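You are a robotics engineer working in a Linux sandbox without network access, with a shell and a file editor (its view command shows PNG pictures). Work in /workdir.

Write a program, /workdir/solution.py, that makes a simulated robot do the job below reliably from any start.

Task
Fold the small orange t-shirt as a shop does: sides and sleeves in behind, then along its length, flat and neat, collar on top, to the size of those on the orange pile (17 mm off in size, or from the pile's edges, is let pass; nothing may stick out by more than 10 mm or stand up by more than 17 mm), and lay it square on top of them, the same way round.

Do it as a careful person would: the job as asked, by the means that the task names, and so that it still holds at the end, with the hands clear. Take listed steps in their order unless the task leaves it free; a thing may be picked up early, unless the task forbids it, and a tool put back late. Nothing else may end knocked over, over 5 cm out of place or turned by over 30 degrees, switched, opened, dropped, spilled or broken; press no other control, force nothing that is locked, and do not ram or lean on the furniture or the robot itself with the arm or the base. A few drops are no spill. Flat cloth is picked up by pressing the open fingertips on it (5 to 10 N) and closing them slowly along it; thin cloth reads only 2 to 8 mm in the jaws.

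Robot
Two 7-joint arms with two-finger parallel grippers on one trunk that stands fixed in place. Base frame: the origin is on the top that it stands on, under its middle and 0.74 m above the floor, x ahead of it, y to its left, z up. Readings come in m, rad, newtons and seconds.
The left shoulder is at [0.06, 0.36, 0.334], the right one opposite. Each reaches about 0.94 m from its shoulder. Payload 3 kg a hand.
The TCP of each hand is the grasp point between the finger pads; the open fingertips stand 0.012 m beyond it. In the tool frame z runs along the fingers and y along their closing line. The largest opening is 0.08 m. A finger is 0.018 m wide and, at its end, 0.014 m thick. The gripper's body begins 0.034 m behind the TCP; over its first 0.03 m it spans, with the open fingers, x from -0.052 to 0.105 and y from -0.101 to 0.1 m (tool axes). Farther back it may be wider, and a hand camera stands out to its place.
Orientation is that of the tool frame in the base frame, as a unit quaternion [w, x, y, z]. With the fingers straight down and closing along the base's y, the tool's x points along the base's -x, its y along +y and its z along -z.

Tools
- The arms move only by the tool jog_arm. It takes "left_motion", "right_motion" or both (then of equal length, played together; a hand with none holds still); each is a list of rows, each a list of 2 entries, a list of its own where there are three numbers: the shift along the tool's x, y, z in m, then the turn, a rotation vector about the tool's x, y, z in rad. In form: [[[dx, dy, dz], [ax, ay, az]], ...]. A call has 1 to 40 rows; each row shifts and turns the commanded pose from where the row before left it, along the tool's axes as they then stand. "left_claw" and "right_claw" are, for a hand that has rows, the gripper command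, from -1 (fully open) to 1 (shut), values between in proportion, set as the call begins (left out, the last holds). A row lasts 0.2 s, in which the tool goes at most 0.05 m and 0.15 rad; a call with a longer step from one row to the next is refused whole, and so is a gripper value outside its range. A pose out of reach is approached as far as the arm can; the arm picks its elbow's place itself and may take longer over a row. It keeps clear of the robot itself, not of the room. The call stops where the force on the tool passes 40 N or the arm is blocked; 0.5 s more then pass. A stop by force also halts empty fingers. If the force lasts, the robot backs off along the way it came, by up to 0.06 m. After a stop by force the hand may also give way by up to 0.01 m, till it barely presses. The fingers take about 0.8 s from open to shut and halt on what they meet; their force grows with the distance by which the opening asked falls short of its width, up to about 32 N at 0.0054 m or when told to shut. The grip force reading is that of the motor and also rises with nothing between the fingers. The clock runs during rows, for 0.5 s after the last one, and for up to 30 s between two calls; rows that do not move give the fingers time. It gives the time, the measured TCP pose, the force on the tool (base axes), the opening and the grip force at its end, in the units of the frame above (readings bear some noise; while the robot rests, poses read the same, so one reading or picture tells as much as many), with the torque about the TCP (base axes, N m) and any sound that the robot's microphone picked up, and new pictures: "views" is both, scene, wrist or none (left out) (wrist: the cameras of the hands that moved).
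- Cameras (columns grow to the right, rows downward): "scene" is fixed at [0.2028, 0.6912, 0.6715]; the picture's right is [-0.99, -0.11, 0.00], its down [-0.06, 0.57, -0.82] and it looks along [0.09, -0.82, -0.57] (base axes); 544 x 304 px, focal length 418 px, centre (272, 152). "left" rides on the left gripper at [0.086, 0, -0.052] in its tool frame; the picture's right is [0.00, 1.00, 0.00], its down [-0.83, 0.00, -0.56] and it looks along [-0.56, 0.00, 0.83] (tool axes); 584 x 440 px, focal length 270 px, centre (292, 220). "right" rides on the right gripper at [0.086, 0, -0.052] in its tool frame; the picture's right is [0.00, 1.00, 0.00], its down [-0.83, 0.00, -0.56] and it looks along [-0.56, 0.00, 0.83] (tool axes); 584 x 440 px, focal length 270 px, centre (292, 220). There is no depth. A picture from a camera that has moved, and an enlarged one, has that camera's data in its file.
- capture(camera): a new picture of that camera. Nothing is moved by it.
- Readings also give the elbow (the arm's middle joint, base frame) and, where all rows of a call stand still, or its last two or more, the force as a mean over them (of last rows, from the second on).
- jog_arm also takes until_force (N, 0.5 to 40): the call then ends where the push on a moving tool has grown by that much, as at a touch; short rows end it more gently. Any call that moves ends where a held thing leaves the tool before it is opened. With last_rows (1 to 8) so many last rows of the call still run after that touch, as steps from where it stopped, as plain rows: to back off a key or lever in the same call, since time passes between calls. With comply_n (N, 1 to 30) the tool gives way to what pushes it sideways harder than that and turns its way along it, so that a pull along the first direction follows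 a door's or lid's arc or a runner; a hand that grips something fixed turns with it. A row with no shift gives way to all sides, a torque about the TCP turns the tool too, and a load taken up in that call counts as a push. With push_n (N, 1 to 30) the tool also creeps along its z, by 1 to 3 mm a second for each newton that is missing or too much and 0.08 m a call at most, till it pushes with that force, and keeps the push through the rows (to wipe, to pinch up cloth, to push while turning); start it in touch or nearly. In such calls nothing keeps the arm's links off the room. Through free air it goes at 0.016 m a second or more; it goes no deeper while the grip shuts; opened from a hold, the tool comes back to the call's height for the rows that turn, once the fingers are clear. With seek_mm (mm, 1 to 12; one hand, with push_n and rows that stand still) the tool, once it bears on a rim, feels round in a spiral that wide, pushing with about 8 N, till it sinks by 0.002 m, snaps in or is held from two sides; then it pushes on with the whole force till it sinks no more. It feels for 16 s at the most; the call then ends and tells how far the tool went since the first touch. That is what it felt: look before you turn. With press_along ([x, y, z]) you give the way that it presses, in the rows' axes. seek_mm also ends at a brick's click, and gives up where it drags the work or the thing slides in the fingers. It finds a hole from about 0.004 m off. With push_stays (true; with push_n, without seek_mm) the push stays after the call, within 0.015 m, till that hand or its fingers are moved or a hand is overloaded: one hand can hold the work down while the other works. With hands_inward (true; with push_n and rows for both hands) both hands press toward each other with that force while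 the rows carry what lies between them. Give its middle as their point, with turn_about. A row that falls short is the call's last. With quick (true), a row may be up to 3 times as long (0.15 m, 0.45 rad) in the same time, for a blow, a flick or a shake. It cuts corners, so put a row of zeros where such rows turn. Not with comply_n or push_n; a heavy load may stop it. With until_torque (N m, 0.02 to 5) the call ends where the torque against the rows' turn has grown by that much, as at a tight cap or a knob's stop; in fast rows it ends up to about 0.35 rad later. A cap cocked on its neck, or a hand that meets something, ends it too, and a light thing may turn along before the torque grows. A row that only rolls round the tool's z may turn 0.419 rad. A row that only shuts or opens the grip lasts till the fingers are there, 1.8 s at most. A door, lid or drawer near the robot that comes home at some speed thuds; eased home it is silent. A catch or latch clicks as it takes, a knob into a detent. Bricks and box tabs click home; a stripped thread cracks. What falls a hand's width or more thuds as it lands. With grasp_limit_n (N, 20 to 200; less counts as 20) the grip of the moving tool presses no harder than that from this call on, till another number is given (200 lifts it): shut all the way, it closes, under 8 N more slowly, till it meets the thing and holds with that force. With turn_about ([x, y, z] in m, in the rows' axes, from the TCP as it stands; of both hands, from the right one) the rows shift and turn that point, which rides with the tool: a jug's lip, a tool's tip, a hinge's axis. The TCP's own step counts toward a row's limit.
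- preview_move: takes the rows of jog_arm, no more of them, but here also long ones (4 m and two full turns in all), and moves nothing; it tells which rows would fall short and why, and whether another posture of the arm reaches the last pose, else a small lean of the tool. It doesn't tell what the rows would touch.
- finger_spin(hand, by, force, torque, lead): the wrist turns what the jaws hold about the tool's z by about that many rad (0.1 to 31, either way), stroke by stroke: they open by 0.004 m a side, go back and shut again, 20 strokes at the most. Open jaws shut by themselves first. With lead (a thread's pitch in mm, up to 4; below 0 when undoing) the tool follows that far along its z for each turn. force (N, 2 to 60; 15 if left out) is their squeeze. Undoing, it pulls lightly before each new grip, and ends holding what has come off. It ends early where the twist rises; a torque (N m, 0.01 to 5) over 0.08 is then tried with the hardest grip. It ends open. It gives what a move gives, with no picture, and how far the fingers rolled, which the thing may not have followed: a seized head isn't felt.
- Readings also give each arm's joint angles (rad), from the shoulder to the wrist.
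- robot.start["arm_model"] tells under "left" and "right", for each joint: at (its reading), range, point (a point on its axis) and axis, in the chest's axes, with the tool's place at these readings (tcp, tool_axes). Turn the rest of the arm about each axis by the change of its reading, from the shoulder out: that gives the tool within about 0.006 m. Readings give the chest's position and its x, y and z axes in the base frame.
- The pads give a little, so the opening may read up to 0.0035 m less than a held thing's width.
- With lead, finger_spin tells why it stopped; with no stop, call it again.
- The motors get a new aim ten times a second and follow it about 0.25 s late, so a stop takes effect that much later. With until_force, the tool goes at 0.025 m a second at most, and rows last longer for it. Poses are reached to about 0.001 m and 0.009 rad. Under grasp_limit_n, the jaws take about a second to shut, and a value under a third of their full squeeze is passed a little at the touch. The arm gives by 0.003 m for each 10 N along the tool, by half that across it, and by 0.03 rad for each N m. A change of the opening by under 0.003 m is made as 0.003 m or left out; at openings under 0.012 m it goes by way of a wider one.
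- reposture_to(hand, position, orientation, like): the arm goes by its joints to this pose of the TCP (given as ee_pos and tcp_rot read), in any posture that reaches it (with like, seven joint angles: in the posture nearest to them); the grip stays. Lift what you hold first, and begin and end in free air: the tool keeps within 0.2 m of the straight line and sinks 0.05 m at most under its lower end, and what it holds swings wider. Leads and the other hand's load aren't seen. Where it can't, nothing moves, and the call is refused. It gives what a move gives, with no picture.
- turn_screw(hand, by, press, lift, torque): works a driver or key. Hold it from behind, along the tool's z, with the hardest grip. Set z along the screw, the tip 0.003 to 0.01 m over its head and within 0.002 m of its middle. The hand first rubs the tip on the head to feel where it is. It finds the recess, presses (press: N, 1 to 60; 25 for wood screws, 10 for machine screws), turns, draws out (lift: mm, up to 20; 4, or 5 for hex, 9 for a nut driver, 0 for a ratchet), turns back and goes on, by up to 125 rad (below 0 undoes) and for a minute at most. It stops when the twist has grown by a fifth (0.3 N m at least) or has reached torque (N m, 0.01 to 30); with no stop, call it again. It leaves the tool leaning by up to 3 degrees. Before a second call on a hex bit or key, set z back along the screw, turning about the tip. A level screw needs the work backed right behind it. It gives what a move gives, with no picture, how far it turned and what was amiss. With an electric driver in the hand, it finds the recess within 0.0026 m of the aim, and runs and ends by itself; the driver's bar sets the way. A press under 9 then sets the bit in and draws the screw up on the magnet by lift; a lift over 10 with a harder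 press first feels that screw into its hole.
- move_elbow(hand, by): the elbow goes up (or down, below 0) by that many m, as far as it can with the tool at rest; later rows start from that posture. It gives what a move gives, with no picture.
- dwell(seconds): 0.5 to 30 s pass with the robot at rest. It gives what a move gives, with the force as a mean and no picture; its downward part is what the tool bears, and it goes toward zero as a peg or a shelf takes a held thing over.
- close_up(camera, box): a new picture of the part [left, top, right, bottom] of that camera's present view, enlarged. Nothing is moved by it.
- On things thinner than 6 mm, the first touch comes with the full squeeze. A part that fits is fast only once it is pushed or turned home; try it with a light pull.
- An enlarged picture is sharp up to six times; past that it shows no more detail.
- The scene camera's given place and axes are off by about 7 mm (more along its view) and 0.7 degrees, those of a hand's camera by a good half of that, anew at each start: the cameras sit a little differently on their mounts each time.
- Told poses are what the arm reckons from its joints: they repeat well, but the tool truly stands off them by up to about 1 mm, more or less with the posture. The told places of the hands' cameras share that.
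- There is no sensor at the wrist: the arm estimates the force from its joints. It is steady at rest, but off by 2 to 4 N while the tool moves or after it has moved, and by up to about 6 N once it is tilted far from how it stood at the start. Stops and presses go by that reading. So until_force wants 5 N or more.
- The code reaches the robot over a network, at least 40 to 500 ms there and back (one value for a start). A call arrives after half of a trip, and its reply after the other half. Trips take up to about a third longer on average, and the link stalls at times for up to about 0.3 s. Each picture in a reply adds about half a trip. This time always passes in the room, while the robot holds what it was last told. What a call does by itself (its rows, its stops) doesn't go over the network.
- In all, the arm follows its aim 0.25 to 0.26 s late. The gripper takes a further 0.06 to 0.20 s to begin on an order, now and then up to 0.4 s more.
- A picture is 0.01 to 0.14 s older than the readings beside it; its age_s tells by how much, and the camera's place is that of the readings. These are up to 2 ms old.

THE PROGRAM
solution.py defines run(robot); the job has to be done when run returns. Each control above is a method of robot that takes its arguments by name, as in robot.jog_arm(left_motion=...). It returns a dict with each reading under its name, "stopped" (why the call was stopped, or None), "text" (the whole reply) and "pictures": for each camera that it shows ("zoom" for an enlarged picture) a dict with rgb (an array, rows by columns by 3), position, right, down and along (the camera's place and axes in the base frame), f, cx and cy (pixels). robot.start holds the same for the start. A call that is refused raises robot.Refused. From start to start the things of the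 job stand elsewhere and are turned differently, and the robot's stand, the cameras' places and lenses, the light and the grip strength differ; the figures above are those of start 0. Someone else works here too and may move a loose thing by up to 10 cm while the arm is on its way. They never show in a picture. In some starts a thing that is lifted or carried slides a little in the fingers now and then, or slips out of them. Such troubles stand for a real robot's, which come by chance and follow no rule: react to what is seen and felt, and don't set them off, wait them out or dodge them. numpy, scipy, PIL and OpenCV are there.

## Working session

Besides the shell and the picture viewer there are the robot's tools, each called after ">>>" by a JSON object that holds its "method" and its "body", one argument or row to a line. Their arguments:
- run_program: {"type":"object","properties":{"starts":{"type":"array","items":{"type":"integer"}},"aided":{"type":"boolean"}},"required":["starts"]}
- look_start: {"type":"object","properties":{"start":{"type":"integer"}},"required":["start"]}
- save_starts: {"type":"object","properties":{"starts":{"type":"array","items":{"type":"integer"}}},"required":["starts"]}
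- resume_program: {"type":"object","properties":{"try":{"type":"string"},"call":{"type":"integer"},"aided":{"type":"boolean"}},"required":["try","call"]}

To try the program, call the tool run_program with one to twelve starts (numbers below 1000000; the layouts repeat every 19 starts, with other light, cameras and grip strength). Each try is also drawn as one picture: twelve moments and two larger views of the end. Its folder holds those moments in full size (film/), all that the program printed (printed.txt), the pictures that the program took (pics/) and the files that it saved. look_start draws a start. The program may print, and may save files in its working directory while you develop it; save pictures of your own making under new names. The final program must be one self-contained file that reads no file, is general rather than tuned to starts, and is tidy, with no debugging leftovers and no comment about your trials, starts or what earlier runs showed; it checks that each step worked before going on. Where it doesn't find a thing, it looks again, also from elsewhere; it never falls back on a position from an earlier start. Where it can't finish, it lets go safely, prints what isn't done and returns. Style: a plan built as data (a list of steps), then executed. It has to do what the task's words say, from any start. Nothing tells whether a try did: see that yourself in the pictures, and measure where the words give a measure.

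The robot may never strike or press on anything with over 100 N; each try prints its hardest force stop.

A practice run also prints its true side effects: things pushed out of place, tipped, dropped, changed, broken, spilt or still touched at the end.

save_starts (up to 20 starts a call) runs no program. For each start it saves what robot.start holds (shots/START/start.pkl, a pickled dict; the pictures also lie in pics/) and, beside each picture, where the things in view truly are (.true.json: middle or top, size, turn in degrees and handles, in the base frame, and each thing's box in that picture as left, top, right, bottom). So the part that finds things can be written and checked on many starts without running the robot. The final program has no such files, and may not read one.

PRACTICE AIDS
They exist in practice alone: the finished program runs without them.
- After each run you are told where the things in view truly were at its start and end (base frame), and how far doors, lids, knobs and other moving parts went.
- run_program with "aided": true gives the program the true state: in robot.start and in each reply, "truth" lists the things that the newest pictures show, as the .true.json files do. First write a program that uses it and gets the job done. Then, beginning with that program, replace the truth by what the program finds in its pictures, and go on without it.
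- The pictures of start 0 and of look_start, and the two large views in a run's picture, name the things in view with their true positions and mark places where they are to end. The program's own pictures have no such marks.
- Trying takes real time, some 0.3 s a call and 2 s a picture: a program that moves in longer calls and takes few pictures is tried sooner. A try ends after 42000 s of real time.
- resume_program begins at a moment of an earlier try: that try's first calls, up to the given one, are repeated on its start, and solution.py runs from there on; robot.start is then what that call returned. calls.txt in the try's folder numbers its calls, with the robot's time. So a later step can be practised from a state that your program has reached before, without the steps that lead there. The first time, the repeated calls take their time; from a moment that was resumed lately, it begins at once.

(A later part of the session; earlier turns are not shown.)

```bash
cd /workdir && wc -l src/*.py && cat src/a_core.py
```

```text
   389 src/a_core.py
   288 src/b_vision.py
   718 src/c_job.py
     1 src/p.py
    13 src/t_b.py
    17 src/t_batch.py
    27 src/t_draw.py
    12 src/t_fl.py
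    18 src/t_fold.py
    19 src/t_hang.py
    34 src/t_hem.py
    21 src/t_late.py
    24 src/t_lay.py
    15 src/t_p.py
    23 src/t_probe.py
    32 src/t_reach.py
    31 src/t_shake.py
     3 src/t_stop.py
    87 src/x1.py
   110 src/x2.py
    98 src/z_hook.py
  1980 total
"""Fold a t-shirt as a shop does and lay it on the pile of folded ones.

Positions are in the table frame: the base frame turned so that x runs along the working
mat, away from the robot, and y across it, away from the table's open edge. Lengths are in
metres and angles in degrees. The job is the list PLAN at the end of the file.
"""
from collections import namedtuple
from contextlib import suppress

import cv2
import numpy as np
from scipy import ndimage
from scipy.spatial.transform import Rotation
from scipy.stats import theilslopes

LEFT, RIGHT = "left", "right"
HANDS = (LEFT, RIGHT)
UP = np.array([0.0, 0.0, 1.0])
STILL = [[0.0, 0.0, 0.0], [0.0, 0.0, 0.0]]


class Setback(Exception):
    """A step did not work."""


class Miss(Setback):
    """A pinch got no cloth and was let go on the spot, so that the step can be tried again."""


# ---------------------------------------------------------------- geometry

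def point(x, y, z=0.0):
    return np.array([x, y, z], float)


def level(p, z=0.0):
    return point(p[0], p[1], z)


def span(v):
    return float(np.hypot(v[0], v[1]))


def heading(angle):
    return point(np.cos(np.radians(angle)), np.sin(np.radians(angle)))


def bearing(v):
    return float(np.degrees(np.arctan2(v[1], v[0])))


def wrap(angle, period=360.0):
    return (angle + period / 2) % period - period / 2


def turn(axis, angle):
    return Rotation.from_rotvec(np.radians(angle) * np.asarray(axis, float)).as_matrix()


def facing(yaw, pitch=0.0):
    """Fingers down, closing across `yaw`; with `pitch` they point forward along it."""
    return turn(UP, yaw) @ turn((0, -1, 0), pitch) @ np.diag([-1.0, 1.0, -1.0])


def leaning(rotation, toward, angle):
    """The same hand with its wrist tipped toward a horizontal direction."""
    return turn(np.cross(UP, toward), angle) @ rotation


def yaw_of(rotation):
    return bearing(rotation[:, 1]) - 90.0


def closing_yaw(direction, near):
    """Of the two yaws that close the fingers along a direction, the one next to `near`."""
    return near + wrap(bearing(direction) - 90 - near, 180)


class Frame:
    """A place on the table with a direction `along` and one `across`, to its right."""

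    def __init__(self, origin, angle):
        self.origin, self.angle = level(origin), angle
        self.along, self.across = heading(angle), heading(angle - 90)

    def at(self, along, across, z=0.0):
        return self.origin + along * self.along + across * self.across + z * UP

    def local(self, points):
        offset = np.asarray(points)[..., :2] - self.origin[:2]
        return offset @ self.along[:2], offset @ self.across[:2]

    def turned(self, angle):
        return Frame(self.origin, self.angle + angle)

    def toward(self, other, part):
        """A frame part of the way to another."""
        return Frame(self.origin + part * (other.origin - self.origin),
                     self.angle + part * wrap(other.angle - self.angle))


def abreast(frame, along, z, half, roll=0.0, lean=0.0):
    """Both hands side by side, `half` off a frame's axis, closing along it, wrists leaning apart."""
    return {hand: (frame.at(along, side * half, z),
                   leaning(facing(frame.angle + 90 * side, lean), frame.along, roll))
            for hand, side in zip(HANDS, (1, -1))}


# ---------------------------------------------------------------- the arms

def jog_rows(track):
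    """The steps between poses, each in the axes of the tool as it then stands."""
    return [[(tool.T @ (goal - position)).round(6).tolist(),
             Rotation.from_matrix(tool.T @ aim).as_rotvec().round(6).tolist()]
            for (position, tool), (goal, aim) in zip(track, track[1:])]


class Arm:
    """Kinematics of one arm in the base frame, to choose postures with the elbow up."""

    def __init__(self, model, chest):
        self.rest = np.array(model["at"])
        self.low, self.high = np.array(model["range"]).T
        self.points = np.array(model["point"]) + chest
        self.axes = np.array(model["axis"], float)
        self.axes /= np.linalg.norm(self.axes, axis=1)[:, None]
        self.tcp = np.array(model["tcp"]) + chest
        self.tool = Rotation.from_matrix(np.array(model["tool_axes"]).T).as_matrix()
        self.shoulder = self.points[0]

    def forward(self, joints):
        turns = Rotation.from_rotvec(self.axes * (joints - self.rest)[:, None]).as_matrix()
        rotation, shift, points, axes = np.eye(3), np.zeros(3), [], []
        for step, pivot, axis in zip(turns, self.points, self.axes):
            points.append(rotation @ pivot + shift)
            axes.append(rotation @ axis)
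            shift = shift + rotation @ (pivot - step @ pivot)
            rotation = rotation @ step
        return rotation @ self.tcp + shift, rotation @ self.tool, np.array(points), np.array(axes)

    def posture(self, position, rotation):
        """Joint angles for a pose with the upper arm untwisted, or None where it is out of reach."""
        azimuth = np.radians(bearing(position - self.shoulder))
        free = [0, 1, 3, 4, 5, 6]
        for wrist in (-0.8, -2.6, 1.0):
            joints = np.array([-azimuth, 0.2, 0.0, 2.2, 0.0, 0.6, wrist])
            for _ in range(60):
                tcp, tool, points, axes = self.forward(joints)
                error = np.r_[position - tcp, Rotation.from_matrix(rotation @ tool.T).as_rotvec()]
                if np.abs(error).max() < 5e-4:
                    return joints
                jacobian = np.vstack([np.cross(axes, tcp - points).T, axes.T])[:, free]
                step = jacobian.T @ np.linalg.solve(jacobian @ jacobian.T + 1e-5 * np.eye(6), error)
                joints[free] += step * 0.4 / max(np.abs(step).max(), 0.4)
                joints = np.clip(joints, self.low + 0.04, self.high - 0.04)
        return None


class Rig:
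    """The robot, commanded in the table frame."""

    FINGERTIP = 0.012                    # beyond the TCP
    WRIST = 0.207                        # behind the TCP
    WRIST_REACH = (0.325, 0.76)          # from the shoulder
    CAMERA = point(0.086, 0.0, -0.052)   # in the tool frame
    CAMERA_PITCH = -23.0                 # keeps the fingers out of the middle of a top view
    NO_CLOTH = 0.0006                    # an opening under this
    SWING = 6                            # rows in which the hanging shirt swings to and fro

    def __init__(self, robot, table_angle):
        self.robot, self.now = robot, dict(robot.start)
        self.axes = turn(UP, table_angle)
        self.holding = set()
        self.camera_error = {hand: np.zeros(3) for hand in HANDS}   # in the tool frame
        chest = np.array(self.now["chest position"])
        self.arms = {hand: Arm(self.now["arm_model"][hand], chest) for hand in HANDS}

    def call(self, tool, **arguments):
        try:
            reply = getattr(self.robot, tool)(**arguments)
        except self.robot.Refused as refusal:
            raise Setback(f"{tool} was refused: {refusal}") from refusal
        self.now.update(reply)
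        return reply

    def position(self, hand):
        return self.axes.T @ np.array(self.now[hand + "_ee_pos"])

    def rotation(self, hand):
        return self.axes.T @ Rotation.from_quat(np.roll(self.now[hand + "_tcp_rot"], -1)).as_matrix()

    def shoulder(self, hand):
        return self.axes.T @ self.arms[hand].shoulder

    def reaches(self, hand, position, rotation):
        reach = np.linalg.norm(position - self.WRIST * rotation[:, 2] - self.shoulder(hand))
        return self.WRIST_REACH[0] <= reach <= self.WRIST_REACH[1]

    def within_reach(self, hand, position, rotation, axis=None):
        """The rotation, tipped as little as needed (about an axis) to keep the wrist in the arm's range."""
        angles = range(-60, 40, 3) if axis is None else range(-36, 37, 3)
        if axis is None:
            axis = heading(bearing(position - self.shoulder(hand)) + 90)
        for angle in sorted(angles, key=abs):
            if self.reaches(hand, position, turn(axis, angle) @ rotation):
                return turn(axis, angle) @ rotation
        return rotation

    def tracks(self, paths, step, calm):
        """The hands' poses row by row, in time with each other, from where they are through their paths.

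        With `calm` the way is averaged over one swing of the hanging shirt, which keeps it from swinging.
        """
        tracks = {hand: [(self.position(hand), self.rotation(hand))] for hand in paths}
        for goals in zip(*paths.values()):
            legs = {}
            for hand, (goal, aim) in zip(paths, goals):
                position, rotation = tracks[hand][-1]
                aim = rotation if aim is None else self.within_reach(hand, goal, aim)
                legs[hand] = position, rotation, goal - position, Rotation.from_matrix(rotation.T @ aim).as_rotvec()
            count = 1 + int(max(max(np.linalg.norm(shift) / step, np.linalg.norm(twist) / 0.14)
                                for _, _, shift, twist in legs.values()))
            for hand, (position, rotation, shift, twist) in legs.items():
                tracks[hand] += [(position + part * shift, rotation @ Rotation.from_rotvec(part * twist).as_matrix())
                                 for part in np.arange(1, count + 1) / count]
        if calm:
            for hand, track in tracks.items():
                positions, rotations = zip(*track[:1] * (self.SWING // 2), *track, *track[-1:] * (self.SWING // 2))
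                tracks[hand] = list(zip(ndimage.uniform_filter1d(positions, self.SWING, axis=0, mode="nearest"), rotations))
        return tracks

    def move(self, paths, step=0.045, opening=None, rest=0, calm=False, stalls=2, **touch):
        """Go through {hand: [(position, rotation or None), ...]}; True if ended by a touch.

        Where an arm stalls on the way, the elbows are raised and the rest of the way is tried again.
        """
        tracks = {hand: track + track[-1:] * rest for hand, track in self.tracks(paths, step, calm).items()}
        claws = {} if opening is None else {hand + "_claw": max(1 - opening / 0.04, -1) for hand in paths}
        for first in range(0, len(next(iter(tracks.values()))) - 1, 40):
            parts = {hand: track[first:first + 41] for hand, track in tracks.items()}
            motions = {hand + "_motion": jog_rows(part) for hand, part in parts.items()}
            stopped = self.call("jog_arm", **motions, **claws, **touch)["stopped"]
            self.check_grips()
            if stopped and touch:
                return True
            if stopped:
                raise Setback(f"the arm was stopped: {stopped}")
            distances = np.max([[np.linalg.norm(position - self.position(hand)) for position, _ in part]
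                                for hand, part in parts.items()], axis=0)
            if distances[-1] > 0.025 and not touch:
                if not (stalls and [hand for hand in paths if self.raise_elbow(hand)]):
                    raise Setback("a hand did not get to its place")
                onward = first + distances.argmin() + 1
                return self.move({hand: track[onward:] for hand, track in tracks.items()}, 0.049, stalls=stalls - 1)
        return False

    def follow(self, stations, **options):
        """Go through [{hand: (position, rotation)}, ...]."""
        return self.move({hand: [poses[hand] for poses in stations] for hand in stations[0]}, **options)

    def shift(self, shifts, **options):
        """Move hands by a list of offsets from where they are, without turning them."""
        paths = {hand: [(self.position(hand) + offset, None) for offset in offsets]
                 for hand, offsets in shifts.items()}
        return self.move(paths, **options)

    def travel(self, hand, position, rotation):
        """Take a hand through free air to a pose, with the elbow up if there is a way."""
        rotation = self.within_reach(hand, position, rotation)
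        place, tool = self.axes @ position, self.axes @ rotation
        joints = self.arms[hand].posture(place, tool)
        orientation = np.roll(Rotation.from_matrix(tool).as_quat(), 1)
        like = {} if joints is None else {"like": joints.tolist()}
        try:
            reply = self.call("reposture_to", hand=hand, position=place.tolist(),
                              orientation=orientation.tolist(), **like)
        except Setback:
            self.move({hand: [(position, rotation)]})
            return
        if reply["stopped"]:
            raise Setback(f"the arm was stopped: {reply['stopped']}")

    def raise_elbow(self, hand):
        """Bring an elbow back over its arm; True if it had sagged to the side."""
        _, lift, twist = self.now[hand + "_joint angles"][:3]
        sagged = abs(np.sin(lift) * np.sin(twist)) > 0.2
        if sagged:
            self.call("move_elbow", hand=hand, by=0.15)
        return sagged

    def approach(self, poses):
        for hand, (position, rotation) in poses.items():
            self.travel(hand, position, rotation)

    def check_grips(self):
        lost = {hand for hand in self.holding if self.now[hand + "_grip_width"] < self.NO_CLOTH}
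        self.holding -= lost
        if lost:
            raise Setback(f"no cloth in the {' and '.join(sorted(lost))} hand")

    def press(self, hands, force, shut=False, rows=2):
        """Push the fingertips down on what is just below them; where thick cloth stops them, once more."""
        claws = {hand + "_claw": 1 for hand in hands if shut}
        for _ in range(2):
            reply = self.call("jog_arm", **{hand + "_motion": [STILL] * rows for hand in hands}, **claws, push_n=force)
            if not reply["stopped"]:
                return
        raise Setback(f"the arm was stopped: {reply['stopped']}")

    def reopen(self, hands, opening):
        """Open the fingers where they are, rising first so that a leaning one stays off the table."""
        self.shift({hand: [0.006 * UP] for hand in hands})
        self.shift({hand: [0 * UP] for hand in hands}, opening=opening, rest=1)

    def stand_on(self, grips, opening, force=6):
        """Press open fingertips on the cloth at {hand: (place, rotation)}, both equally low."""
        above = {}
        for hand, (place, rotation) in grips.items():
            rotation = self.within_reach(hand, place, rotation, axis=rotation[:, 1])
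            if not self.reaches(hand, place, rotation):
                raise Setback(f"the {hand} hand can't get to the cloth")
            above[hand] = [(place + 0.07 * UP, rotation)]
        self.move(above, opening=opening)
        self.move({hand: [(place + 0.019 * UP, None)] for hand, (place, _) in grips.items()}, step=0.02)
        self.press(grips, force)

    def take_hold(self, hands):
        """Check that the shut fingers hold cloth; if those of one hand don't, all let go again."""
        if not all(self.NO_CLOTH < self.now[hand + "_grip_width"] < 0.016 for hand in hands):
            self.reopen(hands, 0.036)
            self.rise(hands)
            raise Miss("the fingers did not get hold of the cloth")
        self.holding |= set(hands)

    def pinch(self, grips, opening=0.04, force=6, enough=NO_CLOTH):
        """A hand that does not get enough cloth between its fingers pinches once more, wider and harder."""
        self.stand_on(grips, opening, force)
        self.press(grips, force, shut=True)
        short = [hand for hand in grips if self.now[hand + "_grip_width"] < enough]
        if short:
            self.reopen(short, opening + 0.008)
            self.press(short, 10)
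            self.press(short, 10, shut=True)
        self.take_hold(grips)

    def pinch_corner(self, hand, tip, way, yaw):
        """Pinch a corner that points along `way`; on thick cloth, tip the outer finger down."""
        self.stand_on({hand: (tip - 0.007 * way, facing(yaw))}, 0.036)
        if self.position(hand)[2] > 0.0172:
            outward = 0.003 if self.position(hand)[2] < 0.0194 else 0.008
            place = self.position(hand) + outward * way + 0.002 * UP
            self.move({hand: [(place, leaning(self.rotation(hand), way, 9))]})
            self.press([hand], 8)
        self.press([hand], 8, shut=True)
        self.take_hold([hand])

    def release(self, ways, opening=0.026):
        """Open a little, slip off the cloth's edge by {hand: offset} and rise."""
        self.holding -= set(ways)
        self.shift({hand: [0 * UP] for hand in ways}, opening=opening, rest=1)
        with suppress(Setback):
            self.shift({hand: [way] for hand, way in ways.items()}, step=0.03)
        self.rise(ways)

    def rise(self, hands):
        """Take empty hands up from the cloth, and then open them fully."""
        self.shift({hand: [0.06 * UP] for hand in hands}, step=0.03)
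        self.shift({hand: [0.06 * UP + self.clearance(hand)] for hand in hands}, opening=0.08)

    def clearance(self, hand):
        """The step that takes a hand clear of the other one."""
        away = 2 * self.position(hand) - self.position(LEFT) - self.position(RIGHT)
        return max(0.11 - span(away) / 2, 0) * heading(bearing(away))

    def look(self, hand, centre, half, height, yaw, slant=0.0):
        """A picture of `half` to either side of `centre`, from `height` and `slant` off the vertical."""
        camera = level(centre, height) - height * np.tan(np.radians(slant)) * heading(yaw)
        wide = min(270 * half / height, 292)
        high = min(0.85 * wide, 168)
        box = [292 - wide, 168 - high, 292 + wide, 168 + high]
        return self.picture(hand, camera, facing(yaw, self.CAMERA_PITCH + slant), box)

    def picture(self, hand, camera, rotation, box):
        """Bring a hand's camera to a place and take a part of its view."""
        self.travel(hand, camera - rotation @ self.CAMERA, rotation)
        reply = self.call("close_up", camera=hand, box=[int(side) for side in box])
        picture = Picture(reply["pictures"]["zoom"], self.axes)
        picture.position += self.rotation(hand) @ self.camera_error[hand]
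        return picture
```

```bash
cd /workdir && sed -n 1,520p src/c_job.py
```

```text
# ---------------------------------------------------------------- the job

LENGTH = 0.425               # the flat shirt, from hem to collar
HALF_BODY = 0.155            # ... from its middle to a side seam
HALF_SPAN = 0.25             # ... and to the tip of a sleeve
SLEEVE_ALONG = 0.315         # from the hem to the tip of a sleeve
HEM_GRIP, SLEEVE_GRIP = 0.018, 0.315  # from the hem to the hands that hold one side
SHOULDER_IN = 0.184          # from the tip of a sleeve to where the side fold meets the shoulder
DIAGONAL = 0.52              # from the tip of a sleeve to the far corner of the hem
LEAST_HANG = 0.487           # of the shirt that is held by one of these
BITE = 0.027                 # of cloth from an edge that a pinch takes in
FOLD_BITE = 0.039            # ... and of the folded shirt, to get all its plies
FOLD_ROUND = 0.009           # by which a side fold bulges beyond its line
HALF_GRIP = 0.071            # from the folded shirt's middle to each of the hands that hold one end
PILE_X = (0.55, 0.59)        # where both hands reach the pile
SPREAD = 0.011               # by which the folded shirt widens while it hangs
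BOARD_HALF = 0.115           # of the board under the pile, across
HIGHEST = 0.082              # of the shirt on the pile
TRAILING = 31                # the bearing in which the shirt is drawn out from the right hand
MOST_LAYINGS = 4             # of the spread shirt, before it is picked up anew
MOST_MISSES = 3              # pinches in vain, before a step is given up
MOST_SETBACKS = 40           # ... and steps in vain, before the job is
PATIENCE = 2400              # seconds after which a step is not tried again

HANGING = point(0.15, -0.28, 0.63)
PARKED = {LEFT: (point(0.62, 0.08, 0.32), facing(-30)),
          RIGHT: (point(0.03, -0.60, 0.30), facing(-20))}

Step = namedtuple("Step", "name action again_from")
Corner = namedtuple("Corner", "tip way angle is_cuff")
Flat = namedtuple("Flat", "frame length hem_corner sleeve_tip fault")


class Job:
    """What is known of the table, and where the work is to be done on it."""

    def __init__(self, robot):
        self.rig = Rig(robot, table_angle=45.0)
        self.table_edge = None       # y of the open edge
        self.clear_to = None         # x up to which the table is needed
        self.site = None             # hem's middle of the flat shirt, toward the collar
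        self.strip_site = None       # the same once both sides are folded
        self.pile = None
        self.pushed = 0.0            # how far the board is from its own place
        self.lead = None             # the corner to pick up next if no sleeve's end shows
        self.by_cuff = False         # whether the shirt was picked up by a sleeve's end that showed
        self.hang = None             # from the right hand down to the shirt's lowest corner
        self.drawing_yaw = None      # of that hand, for this corner to trail
        self.drawings = 0            # how often the shirt has been drawn out by the present hold
        self.flat = None             # the shirt as last seen flat
        self.layings = 0             # how often it has been laid along the first fold
        self.packet = None           # fold's middle of the folded shirt, toward the collar
        self.on_pile = False
        self.tidyings = 0            # how often it has been tidied there
        self.neat = False            # whether it was seen to lie square there

    def choose_sites(self, table_end):
        """Work as near the open edge as may be, where both arms have room, and leave room for the pile."""
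        self.clear_to = min(0.58, table_end - 0.18)
        edge, end = max(self.table_edge, -0.39), self.clear_to
        sleeve = Frame(point(end - 0.405, edge + 0.022), 171)
        self.site = Frame(sleeve.at(-SLEEVE_ALONG, HALF_SPAN), sleeve.angle)
        self.strip_site = Frame(point(end - 0.11, edge + 0.10), 180)

    @property
    def half_strip(self):
        """From the shirt's middle to where its sides are folded."""
        return (self.pile.width - SPREAD) / 2

    def park(self, *hands):
        for hand in hands:
            if np.linalg.norm(self.rig.position(hand) - PARKED[hand][0]) > 0.01:
                self.rig.travel(hand, *PARKED[hand])

    def on_table(self, place, margin=0.04):
        return point(place[0], max(place[1], self.table_edge + margin), place[2])

    def see_shirt(self, hand, centre, half, height, yaw, slant=0.0, z=0.006):
        """Look for the shirt at a place; where it isn't seen, once more from higher up."""
        try:
            return find_shirt(self.rig.look(hand, centre, half, height, yaw, slant), self.pile, centre, z)
        except Setback:
            return find_shirt(self.rig.look(hand, centre, 0.45, 0.5, yaw, slant), self.pile, centre, z)

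    def see_pile(self):
        """Find the pile anew from straight above it, widening the view if it has gone."""
        for half, height in ((0.2, 0.34), (0.4, 0.5), (0.2, 0.34)):
            frame = self.pile.frame
            found = find_pile(self.rig.look(LEFT, frame.origin, half, height, frame.angle - 90), frame.angle)
            if found is not None:
                self.pile = found
                if span(found.frame.origin - frame.origin) < 0.04:
                    return found
        raise Setback("the pile is not in view")


def survey(job):
    """Find the mat, the table's edge and the pile, and choose where to fold."""
    rig = job.rig
    rig.shift({hand: [0 * UP] for hand in HANDS}, opening=0.08)
    job.park(RIGHT)
    for centre in (point(0.40, -0.18), point(0.55, -0.12), point(0.45, -0.28)):
        picture = rig.look(LEFT, centre, 0.6, 0.55, -90)
        job.pile = find_pile(picture)
        if job.pile is not None:
            break
    else:
        raise Setback("the pile is not in view")
    angle, job.table_edge, table_end = find_mat(picture)
    if abs(angle) > 2:
        rig.axes = turn(UP, angle) @ rig.axes
        raise Setback("the table stands turned")
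    job.choose_sites(table_end)
    job.park(LEFT)


def align_cameras(job):
    """Find how far each hand's camera is off its told place: turned about, it shows the table shifted."""
    rig = job.rig
    for hand, centre, yaws in ((LEFT, point(0.36, -0.26), (-135, 45)), (RIGHT, point(0.3, -0.2), (100, -80))):
        pictures, rotations = zip(*[(rig.look(hand, centre, 0.3, 0.3, yaw), rig.rotation(hand)) for yaw in yaws])
        error = np.linalg.lstsq((rotations[0] - rotations[1])[:2], shift_between(*pictures), rcond=None)[0]
        if np.linalg.norm(error) > 0.014:
            raise Setback("the shirt moved between two pictures")
        rig.camera_error[hand] += error
        job.park(LEFT)


def near_side(pile):
    """The x of the pile's nearest corner."""
    return min(pile.frame.at(end * pile.length / 2, -pile.width / 2)[0] for end in (-1, 1))


def find_heap(job):
    return job.see_shirt(RIGHT, point(0.24, -0.2), 0.45, 0.52, 0)


def bring_into_reach(job):
    """If the shirt lies at the robot's foot, press on it and slide it out onto the mat."""
    rig, goal = job.rig, point(min(0.255, near_side(job.pile) - 0.12), -0.14)
    middle = find_heap(job).middle
    if middle[0] < min(goal[0] - 0.02, 0.2):
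        lead = 0.03 * heading(bearing(goal - middle))
        rig.travel(RIGHT, level(middle + lead, 0.16), facing(bearing(lead)))
        rig.move({RIGHT: [(level(middle + lead, 0.07), None)]})
        rig.move({RIGHT: [(level(middle + lead, 0.025), None)]}, step=0.005, until_force=8)
        rig.press([RIGHT], 6)
        rig.move({RIGHT: [(level(goal + lead, rig.position(RIGHT)[2]), None)]}, step=0.015, push_n=6)
        rig.shift({RIGHT: [0.12 * UP]})


def can_pinch(job, points):
    """Which of these places the right hand gets to, clear of the edge, the robot and the pile."""
    def beyond(place, distance):
        return np.linalg.norm(points[..., :2] - place[:2], axis=-1) > distance

    shoulder = job.rig.shoulder(RIGHT)
    return ((points[..., 1] > job.table_edge + 0.012) & beyond(point(0, 0), 0.17)
            & beyond(shoulder, 0.295) & ~beyond(shoulder, 0.73) & beyond(job.pile.frame.origin, 0.19))


def choose_corner(job, shirt):
    """The tip of a sleeve if one shows; else the corner last noted, or the one farthest out."""
    allowed = can_pinch(job, shirt.points)
    if not allowed.any():
        raise Setback("the shirt lies out of reach")
    for tip, way, side in shirt.cuffs():
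        if can_pinch(job, tip):
            return Corner(tip, heading(bearing(way) - 20 * side), 90, True)
    if job.lead is not None:
        near = allowed & (np.linalg.norm(shirt.points - job.lead.tip[:2], axis=1) < 0.035)
        if near.any():
            return job.lead._replace(tip=shirt.tip(job.lead.way, near)[0])
    offsets = shirt.points[allowed] - shirt.middle[:2]
    tip, way = shirt.tip(heading(bearing(max(offsets, key=span))), allowed)
    return Corner(tip, way, shirt.angle_at(tip), False)


def pick_up(job):
    """Lift the shirt by one corner with the right hand."""
    rig = job.rig
    shirt = find_heap(job)
    centre = point(min(shirt.middle[0], 0.3), shirt.middle[1])
    size = np.abs(shirt.points - centre[:2]).max()
    shirt = job.see_shirt(RIGHT, centre, 1.2 * size + 0.07, min(0.2 + 1.2 * size, 0.52), 0, z=0.003)
    job.lead = tip, way, _, job.by_cuff = choose_corner(job, shirt)
    yaw = max(closing_yaw(way, -15), -82)
    rig.travel(RIGHT, level(tip, 0.12), facing(yaw))
    rig.pinch_corner(RIGHT, tip, way, yaw)
    job.lead, job.drawings = None, 0
    inward = 0.05 * heading(bearing(shirt.middle - tip))
    rig.move({RIGHT: [(level(tip, 0.04), facing(yaw)), (level(tip + inward, 0.08), facing(yaw))]})
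    rig.travel(RIGHT, level(shirt.middle, 0.35), facing(yaw))


def hang_up(job):
    job.park(LEFT)
    job.rig.travel(RIGHT, HANGING, facing(yaw_of(job.rig.rotation(RIGHT))))


def push_board(job, distance):
    """Slide the board with the pile away from the robot, or toward it, by its edge."""
    rig, start = job.rig, job.pile.frame
    way = np.sign(distance) * start.across
    yaw, lean, z, play = (bearing(-way), 33, 0.017, 0.034) if job.on_pile else (start.angle + 90, 8, 0.0155, 0.031)
    rotation = leaning(facing(yaw), -way, lean)
    begin = start.origin - (BOARD_HALF + 0.04) * way + z * UP
    hand, near = LEFT, rig.reaches(LEFT, begin + 0.14 * UP, rotation) and rig.reaches(LEFT, begin, rotation)
    if distance < 0 and not near:
        begin, play = begin + 0.014 * way + 0.038 * start.along, play - 0.014
    if distance > 0 and not near and job.on_pile:
        hand = RIGHT
        job.park(LEFT)
    if distance < 0:
        rig.travel(hand, level(start.origin, 0.2), rotation)
        rig.move({hand: [(begin + 0.12 * UP, None), (begin + 0.06 * UP, None)]})
    else:
        rig.travel(hand, begin + 0.14 * UP, rotation)
        rig.move({hand: [(begin + 0.06 * UP, rotation)]})
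    if rig.move({hand: [(begin, None)]}, step=0.005, until_force=12):
        rig.shift({hand: [0.12 * UP]})
        raise Setback("the fingers met something beside the board")
    rig.move({hand: [(begin + (play + abs(distance)) * way, None)]}, step=0.012)
    rig.shift({hand: [-0.02 * way, -0.03 * way + 0.15 * UP]})
    if hand == RIGHT:
        job.park(RIGHT)
    job.pile = job.pile._replace(frame=Frame(start.origin + abs(distance) * way, start.angle))
    job.pushed += (job.see_pile().frame.origin - start.origin) @ start.across


def room_lacking(job):
    """How far the board must slide for the hands to clear the pile at the hem."""
    return (job.clear_to - near_side(job.pile)) / job.pile.frame.across[0]


def make_room(job):
    if room_lacking(job) > 0:
        job.see_pile()
        if room_lacking(job) > 0.005:
            push_board(job, room_lacking(job) + 0.005)
        if room_lacking(job) > 0.015:
            raise Setback("the pile is still in the way")
    job.park(LEFT)


def see_hanging(job):
    """Find the shirt's lowest corner, and how the hand must be turned for it to trail."""
    rig, hand = job.rig, job.rig.position(RIGHT)
    pictures = [rig.picture(LEFT, level(hand, 0.13) + 0.33 * heading(side), facing(side + 180, 56), [150, 160, 434, 440])
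                for side in (20, -25)]
    rig.check_grips()
    lowest = find_lowest(pictures, hand)
    yaw = yaw_of(rig.rotation(RIGHT)) + TRAILING - bearing(lowest - hand) + (0, 40)[job.drawings]
    job.hang, job.drawing_yaw = hand[2] - lowest[2], np.clip(wrap(yaw - 105) + 105, -75, 195)
    job.park(LEFT)


def draw_out(job):
    """Lower the hanging shirt on a shallow path, so that its lowest corner trails behind."""
    rig, hand, touch = job.rig, facing(job.drawing_yaw), point(0.38, -0.19)
    start, end = (touch + min(job.hang / (DIAGONAL - 0.02), 1) * (place - touch)
                  for place in (point(0.54, -0.09, 0.6), job.on_table(point(0.1, -0.35, 0.19))))
    rig.travel(RIGHT, HANGING, hand)
    rig.move({RIGHT: [(start, hand)]}, calm=True, rest=2)
    rig.move({RIGHT: [(level(start + ahead * (end - start), start[2] + down * (end - start)[2]), hand)
                      for ahead, down in ((0.25, 0.1), (0.5, 0.3), (0.75, 0.6), (1, 1))]})
    job.drawings += 1


def see_corner(job, hand, guess, toward, yaw):
    """The outermost corner of the cloth toward a bearing."""
    shirt = job.see_shirt(hand, guess, 0.2, 0.3, yaw, slant=18)
    tip, way = shirt.tip(heading(toward), shirt.points[:, 0] < max(job.clear_to, shirt.middle[0]))
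    if tip[1] < job.table_edge + 0.012:
        raise Setback("the corner hangs over the table's edge")
    way = heading(toward + np.clip(wrap(bearing(way) - toward), -35, 35))
    return Corner(tip, way, shirt.angle_at(tip), any(span(tip - cuff.tip) < 0.03 for cuff in shirt.cuffs()))


def take_hem_corner(job):
    """Pinch the trailing corner. Where that is a sleeve's end, the shirt is to be picked up by it instead."""
    corner = see_corner(job, LEFT, point(0.4, -0.17), TRAILING, -59)
    gap = span(corner.tip - job.rig.position(RIGHT))
    if job.hang > LEAST_HANG and (corner.angle > 135 or gap < 0.32) and job.drawings == 1:
        return hang_up
    if gap < 0.27 or corner.is_cuff and not (job.by_cuff and job.hang > LEAST_HANG):
        job.lead = corner
        raise Setback("the right hand does not hold a sleeve's end")
    job.rig.pinch_corner(LEFT, corner.tip, corner.way, closing_yaw(corner.way, -59))


def lay_doubled(job):
    """Stretch the diagonal and lay the shirt down doubled, with a free sleeve trailing."""
    rig, line, way = job.rig, heading(-82), heading(8)
    gap = min(np.linalg.norm(rig.position(LEFT) - rig.position(RIGHT)), 0.37)
    start, twist = point(0.21, -0.07, 0.38), closing_yaw(line, max(job.drawing_yaw, 0)) + 10
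    turned = {LEFT: facing(-12), RIGHT: facing(twist - 10)}
    rig.follow([{LEFT: (place, facing(yaw)), RIGHT: (place + gap * heading(toward), facing(yaw + twist))}
                for place, yaw, toward in ((point(0.42, -0.08, 0.24), -50, -140), (point(0.36, -0.06, 0.36), -30, -115),
                                           (start, -10, -82))])
    for hand in HANDS:
        rig.raise_elbow(hand)
    rig.move({RIGHT: [(start + 0.45 * line, None)]}, step=0.005, until_force=6)
    gap = span(rig.position(RIGHT) - rig.position(LEFT)) - 0.015
    path = [level(start + ahead * way, z) for ahead, z in ((0.0, 0.33), (0.06, 0.29), (0.17, 0.2))]
    rig.move({LEFT: [(place, turned[LEFT]) for place in path + [point(0.47, -0.06, 0.12)]],
              RIGHT: [(place + gap * line, turned[RIGHT]) for place in path]
              + [(point(0.46, -0.44, 0.12), turned[RIGHT])]}, step=0.035)
    rig.move({RIGHT: [(job.on_table(point(0.44, -0.42, 0.045)), None)]}, step=0.035)
    rig.release({RIGHT: 0.005 * line}, opening=0.04)
    rig.raise_elbow(LEFT)


def take_other_sleeve(job):
    """Pinch the trailing sleeve. Where the left hand holds something else, the shirt is to be picked up by it anew."""
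    corner = see_corner(job, RIGHT, point(0.25, -0.16), 151, 40)
    gap = span(corner.tip - job.rig.position(LEFT))
    if gap < 0.2 or job.hang < LEAST_HANG - 0.012 * (corner.is_cuff and gap > 0.24):
        job.lead = corner
        raise Setback("the left hand does not hold the hem's corner")
    job.rig.pinch_corner(RIGHT, corner.tip, corner.way, closing_yaw(corner.way, 40))
    job.layings = 0


def lay_flat(job):
    """Hang the shirt by one side, lay it out and fold that side over in the same sweep."""
    rig, site = job.rig, job.site
    upright = facing(site.angle - 180)
    grips = {LEFT: (HEM_GRIP, HALF_BODY - BITE), RIGHT: (SLEEVE_GRIP, HALF_SPAN - BITE)}
    drop = HALF_SPAN - HALF_BODY
    # Turning the sleeve keeps the collar from curling under.
    twists = {LEFT: 0, RIGHT: 55}
    # Way left to its place in the spread shirt, height, lean and part of the turn of the hand that has the sleeve.
    sweep = [(0.343, 0.515, 0, 1), (0.583, 0.505, 0, 1), (0.583, 0.465, 0, 1), (0.458, 0.425, 0, 1),
             (0.253, 0.31, 10, 1), (0.115, 0.215, 24, 0.4)]
    stations = [{hand: (site.at(grips[hand][0], grips[hand][1] - short + lower * min(short / 0.25, 1), z - lower),
                        leaning(facing(site.angle - 180 + part * twists[hand]), -site.across, lean * (hand == RIGHT)))
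                 for hand, lower in ((LEFT, drop), (RIGHT, 0.0))} for short, z, lean, part in sweep]
    # Place across the shirt, height and lean of the left hand and of the right while they fold.
    hem_end, sleeve_end = (2 * job.half_strip - 2 * FOLD_ROUND - grips[hand][1] for hand in HANDS)
    fold = [((0.095, 0.085, 0), (0.137, 0.175, 28)), ((0.10, 0.05, 0), (0.115, 0.135, 26)),
            ((0.08, 0.045, 3), (0.035, 0.11, 18)), ((hem_end + 0.01, 0.033, 6), (sleeve_end + 0.03, 0.065, 15)),
            ((hem_end, 0.024, 8), (sleeve_end, 0.028, 15))]
    stations += [{hand: (site.at(grips[hand][0], across, z), leaning(upright, -site.across, lean))
                  for hand, (across, z, lean) in zip(HANDS, row)} for row in fold]
    rise = {hand: (level(0.7 * rig.position(hand) + 0.3 * stations[0][hand][0], 0.18), None) for hand in HANDS}
    rig.follow([rise] + stations[:2], rest=1)
    rig.follow(stations[2:], step=0.032)
    rig.release({hand: -0.02 * site.across for hand in HANDS})
    job.layings += 1


def read_flat(job, shirt):
    """Measure the shirt that lies with one side folded; `fault` tells what is wrong with it."""
    site = job.site
    hem, _ = shirt.ends(site, 0.05)
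    fold = shirt.edge(site, 1, hem + 0.04, hem + 0.32)
    frame = Frame(site.at(hem, fold.offset + fold.slope * hem - job.half_strip),
                  site.angle - np.degrees(np.arctan(fold.slope)))
    hem, top = shirt.ends(frame, 0.06)
    frame = Frame(frame.at(hem, 0), frame.angle)
    seam = shirt.edge(frame, -1, 0.05, 0.18)
    corner = np.array(frame.local(shirt.tip(heading(frame.angle + 135))[0]))
    sleeve = np.array(frame.local(shirt.tip(heading(frame.angle + 70))[0]))
    along, across = frame.local(shirt.view.points)
    chest = (along > 0.13) & (along < 0.31) & (np.abs(across + 0.01) < 0.06)
    faults = {
        "it lies face up": shirt.view.print_share(chest) > 0.006,
        "its length is off": not -0.015 < top - hem - LENGTH < 0.03,
        "the fold is crooked": fold.wobble > 0.012 or abs(seam.slope) > 0.22,
        "the fold is off its line": not -0.033 < seam.offset + 0.12 * seam.slope + HALF_BODY < 0.022,
        "the hem's corner is tucked in": span(corner - (0.0, seam.offset)) > 0.04,
        "the sleeve is not spread": span(sleeve - (SLEEVE_ALONG, seam.offset + 0.3 * seam.slope - 0.1)) > 0.05}
    return Flat(frame, top - hem, corner, sleeve, ", ".join(fault for fault, found in faults.items() if found))


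def see_flat(job):
    job.park(RIGHT)
    shirt = job.see_shirt(LEFT, job.site.at(0.2, -0.06), 0.3, 0.48, -90)
    job.flat = flat = read_flat(job, shirt)
    hem, sleeve = flat.frame.at(*flat.hem_corner), flat.frame.at(*flat.sleeve_tip)
    if not 0.22 < span(sleeve - hem) < 0.39 or min(hem[1], sleeve[1]) < job.table_edge - 0.025:
        raise Setback("the shirt has not opened out")
    if flat.fault and job.layings >= MOST_LAYINGS:
        raise Setback(flat.fault)
    return shirt


def pinch_side(job, shoulder=None):
    """Pinch the free side: with the left hand at the hem's corner, with the right at the sleeve's tip or the shoulder."""
    frame, _, hem_corner, sleeve_tip, _ = job.flat
    place, yaw = (frame.at(*sleeve_tip + (-0.006, 0.008)), 180) if shoulder is None else (shoulder, 0)
    grips = {LEFT: (job.on_table(frame.at(*hem_corner + (HEM_GRIP, 0.007)), 0.008), facing(frame.angle + 180)),
             RIGHT: (job.on_table(place, 0.008), facing(frame.angle + yaw))}
    job.rig.approach({hand: (place + 0.12 * UP, rotation) for hand, (place, rotation) in grips.items()})
    job.rig.pinch(grips)


def take_shoulder(job):
    """Pinch the hem's corner, and the shoulder where the free side is to be folded.

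    Where the collar has turned in, the shirt is taken by the sleeve instead and laid flat once more.
    """
    shirt = see_flat(job)
    frame, length, _, sleeve_tip, fault = job.flat
    if not fault:
        return take_free_side
    if length < LENGTH - 0.027:
        pinch_side(job)
        return lay_flat
    pinch_side(job, shirt.round_from(frame.at(*sleeve_tip), -SHOULDER_IN) - 0.014 * frame.along)


def lay_folded(job):
    """Hang the shirt taut by that side and lay it on its other face, with the side folded on top."""
    rig, site, edge = job.rig, job.site, job.half_strip

    def station(hem, shoulder, along=0.392):
        """By each hand's place across the fold's line, its height and its lean."""
        return {hand: (site.at(along, edge + across, z), leaning(facing(site.angle + yaw), -site.across, lean))
                for hand, along, yaw, (across, z, lean) in ((LEFT, HEM_GRIP, -180, hem), (RIGHT, along, 0, shoulder))}

    lift = [((-0.22, 0.14, 0), (-0.2, 0.12, 0), 0.375), ((-0.2, 0.34, 0), (-0.2, 0.3, 0)),
            ((-0.3, 0.45, 0), (-0.3, 0.41, 0)), ((-0.47, 0.45, 0), (-0.47, 0.41, 0))]
    sweep = [((-0.47, 0.43, 0), (-0.47, 0.39, 0)), ((-0.40, 0.39, 0), (-0.41, 0.35, 0)),
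             ((-0.255, 0.29, 0), (-0.28, 0.26, 8)), ((-0.115, 0.185, 0), (-0.15, 0.16, 18)),
             ((-0.025, 0.115, 0), (-0.06, 0.085, 22)), ((0.008, 0.082, 0), (-0.018, 0.05, 22)),
             ((0.013, 0.05, 0), (-0.004, 0.034, 22)), ((-0.007, 0.045, 3), (-0.004, 0.03, 22)),
             ((-0.05, 0.033, 6), (-0.009, 0.024, 22), 0.39), ((-0.06, 0.024, 8), (-0.012, 0.022, 22), 0.388)]
    rig.follow([station(*row) for row in lift], step=0.04, rest=4)
    rig.follow([station(*row) for row in sweep], step=0.03)
    rig.release({LEFT: -0.02 * site.across, RIGHT: 0.012 * site.along})
    job.layings += 1


def take_free_side(job):
    """Check that the shirt lies flat and face down, and pinch the hem's corner and the sleeve of the other side."""
    see_flat(job)
    if job.flat.fault:
        return take_shoulder
    pinch_side(job)


def fold_second_side(job):
    """Draw the shirt to the table's edge by the held side, then fold that side over."""
    rig, site = job.rig, job.strip_site
    upright, paths = facing(site.angle - 180), {}
    for hand, along, lean, height, tuck in ((LEFT, HEM_GRIP, 15, 0.028, 0.026), (RIGHT, SLEEVE_GRIP, 30, 0.04, 0.0)):
        across = job.flat.frame.local(rig.position(hand))[1]
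        line = job.half_strip - FOLD_ROUND - tuck
        radius = -across - (BITE - 0.007) - line
        paths[hand] = [(level(rig.position(hand), 0.025), None), (site.at(along, -line - radius, 0.025), upright)]
        for part in np.linspace(0, 1, 7)[1:]:
            z = 0.02 + 0.8 * radius * np.sin(np.pi * part) + (height - 0.02) * part
            paths[hand].append((site.at(along, -line - radius * np.cos(np.pi * part), z),
                                leaning(upright, site.across, lean * part)))
    rig.move(paths, step=0.028)
    rig.release({LEFT: 0.022 * site.across, RIGHT: 0.032 * site.across})


def read_strip(shirt, guess, length):
    """Frame (at the end nearer the pile), length and width of the shirt with both sides in."""
    begin, _ = shirt.ends(guess, 0.04)
    left, right = (shirt.edge(guess, side, begin + 0.03, begin + length - 0.05) for side in (-1, 1))
    slope, offset = (left.slope + right.slope) / 2, (left.offset + right.offset) / 2
    frame = Frame(guess.at(begin, offset + slope * begin), guess.angle - np.degrees(np.arctan(slope)))
    begin, end = shirt.ends(frame, 0.06)
    width = right.offset - left.offset + (right.slope - left.slope) * length / 2
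    return Frame(frame.at(begin, 0), frame.angle), end - begin, width


def fold_hem_up(job):
    """With both hands, fold the hem over toward the collar to the length of the pile."""
    rig = job.rig
    job.park(RIGHT)
    shirt = job.see_shirt(LEFT, job.strip_site.at(0.2, 0), 0.26, 0.42, -90, z=0.01)
    frame, length, width = read_strip(shirt, job.strip_site, LENGTH)
    if not -0.025 < width - 2 * job.half_strip < 0.02:
        raise Setback(f"the sides are folded to a width of {width:.3f} m")
    rig.approach(abreast(frame, 0.012, 0.13, 0.11, -6))
    half = 0.064
    rig.pinch(abreast(frame, 0.012, 0.002, half, -6, 6), opening=0.048)
    drawn, end = Frame(frame.at(-0.08, 0), frame.angle), length - 0.044
    over = drawn.turned(1)
    rig.follow([abreast(frame, 0.012, 0.032, half, lean=6), abreast(drawn, 0.012, 0.032, half, lean=6)]
               + [abreast(over, end / 2 * (1 - np.cos(np.pi * part)), 0.028 + 0.12 * np.sin(np.pi * part) + 0.014 * part,
                          half, lean=8 + 4 * part) for part in np.linspace(0, 1, 9)[1:]], step=0.032)
    rig.release({hand: 0.035 * frame.along for hand in HANDS})
    job.packet = Frame(drawn.at(length / 2, 0), frame.angle)
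    job.park(RIGHT)


def see_packet(job, yaw):
    """Frame (at its fold) of the folded shirt on the mat."""
    shirt = job.see_shirt(LEFT, job.packet.at(0.11, 0), 0.19, 0.32, yaw, z=0.015)
    frame, length, width = read_strip(shirt, job.packet, job.pile.length)
    if not -0.035 < length - job.pile.length < 0.02 or not -0.04 < width - job.pile.width < 0.02:
        raise Setback(f"the folded shirt measures {length:.3f} by {width:.3f} m")
    return frame


def turn_packet(job):
    """Press the spread fingers on the folded shirt and turn it, so that its fold points as the pile's collars do."""
    rig, frame, half = job.rig, see_packet(job, -90), 0.071
    start, goal = Frame(frame.at(0.098, 0), frame.angle - 90), Frame(point(0.275, -0.22), 186)
    rig.approach(abreast(start, 0, 0.115, 0.11))
    rig.follow([abreast(start, 0, z, half) for z in (0.075, 0.037)], step=0.02)
    rig.press(HANDS, 6)
    heights = {hand: rig.position(hand)[2] for hand in HANDS}
    stations = [abreast(start.toward(goal, part), 0, 0, half) for part in np.linspace(0, 1, 13)[1:]]
    rig.follow([{hand: (level(place, heights[hand]), rotation) for hand, (place, rotation) in poses.items()}
                for poses in stations], step=0.015, push_n=6)
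    rig.shift({LEFT: [0.04 * UP, 0.1 * UP], RIGHT: [0.04 * UP, 0.1 * UP - 0.07 * goal.across]})
    job.packet = Frame(goal.turned(90).at(-0.098, 0), 270)
    job.park(RIGHT)


def fetch_board(job):
```

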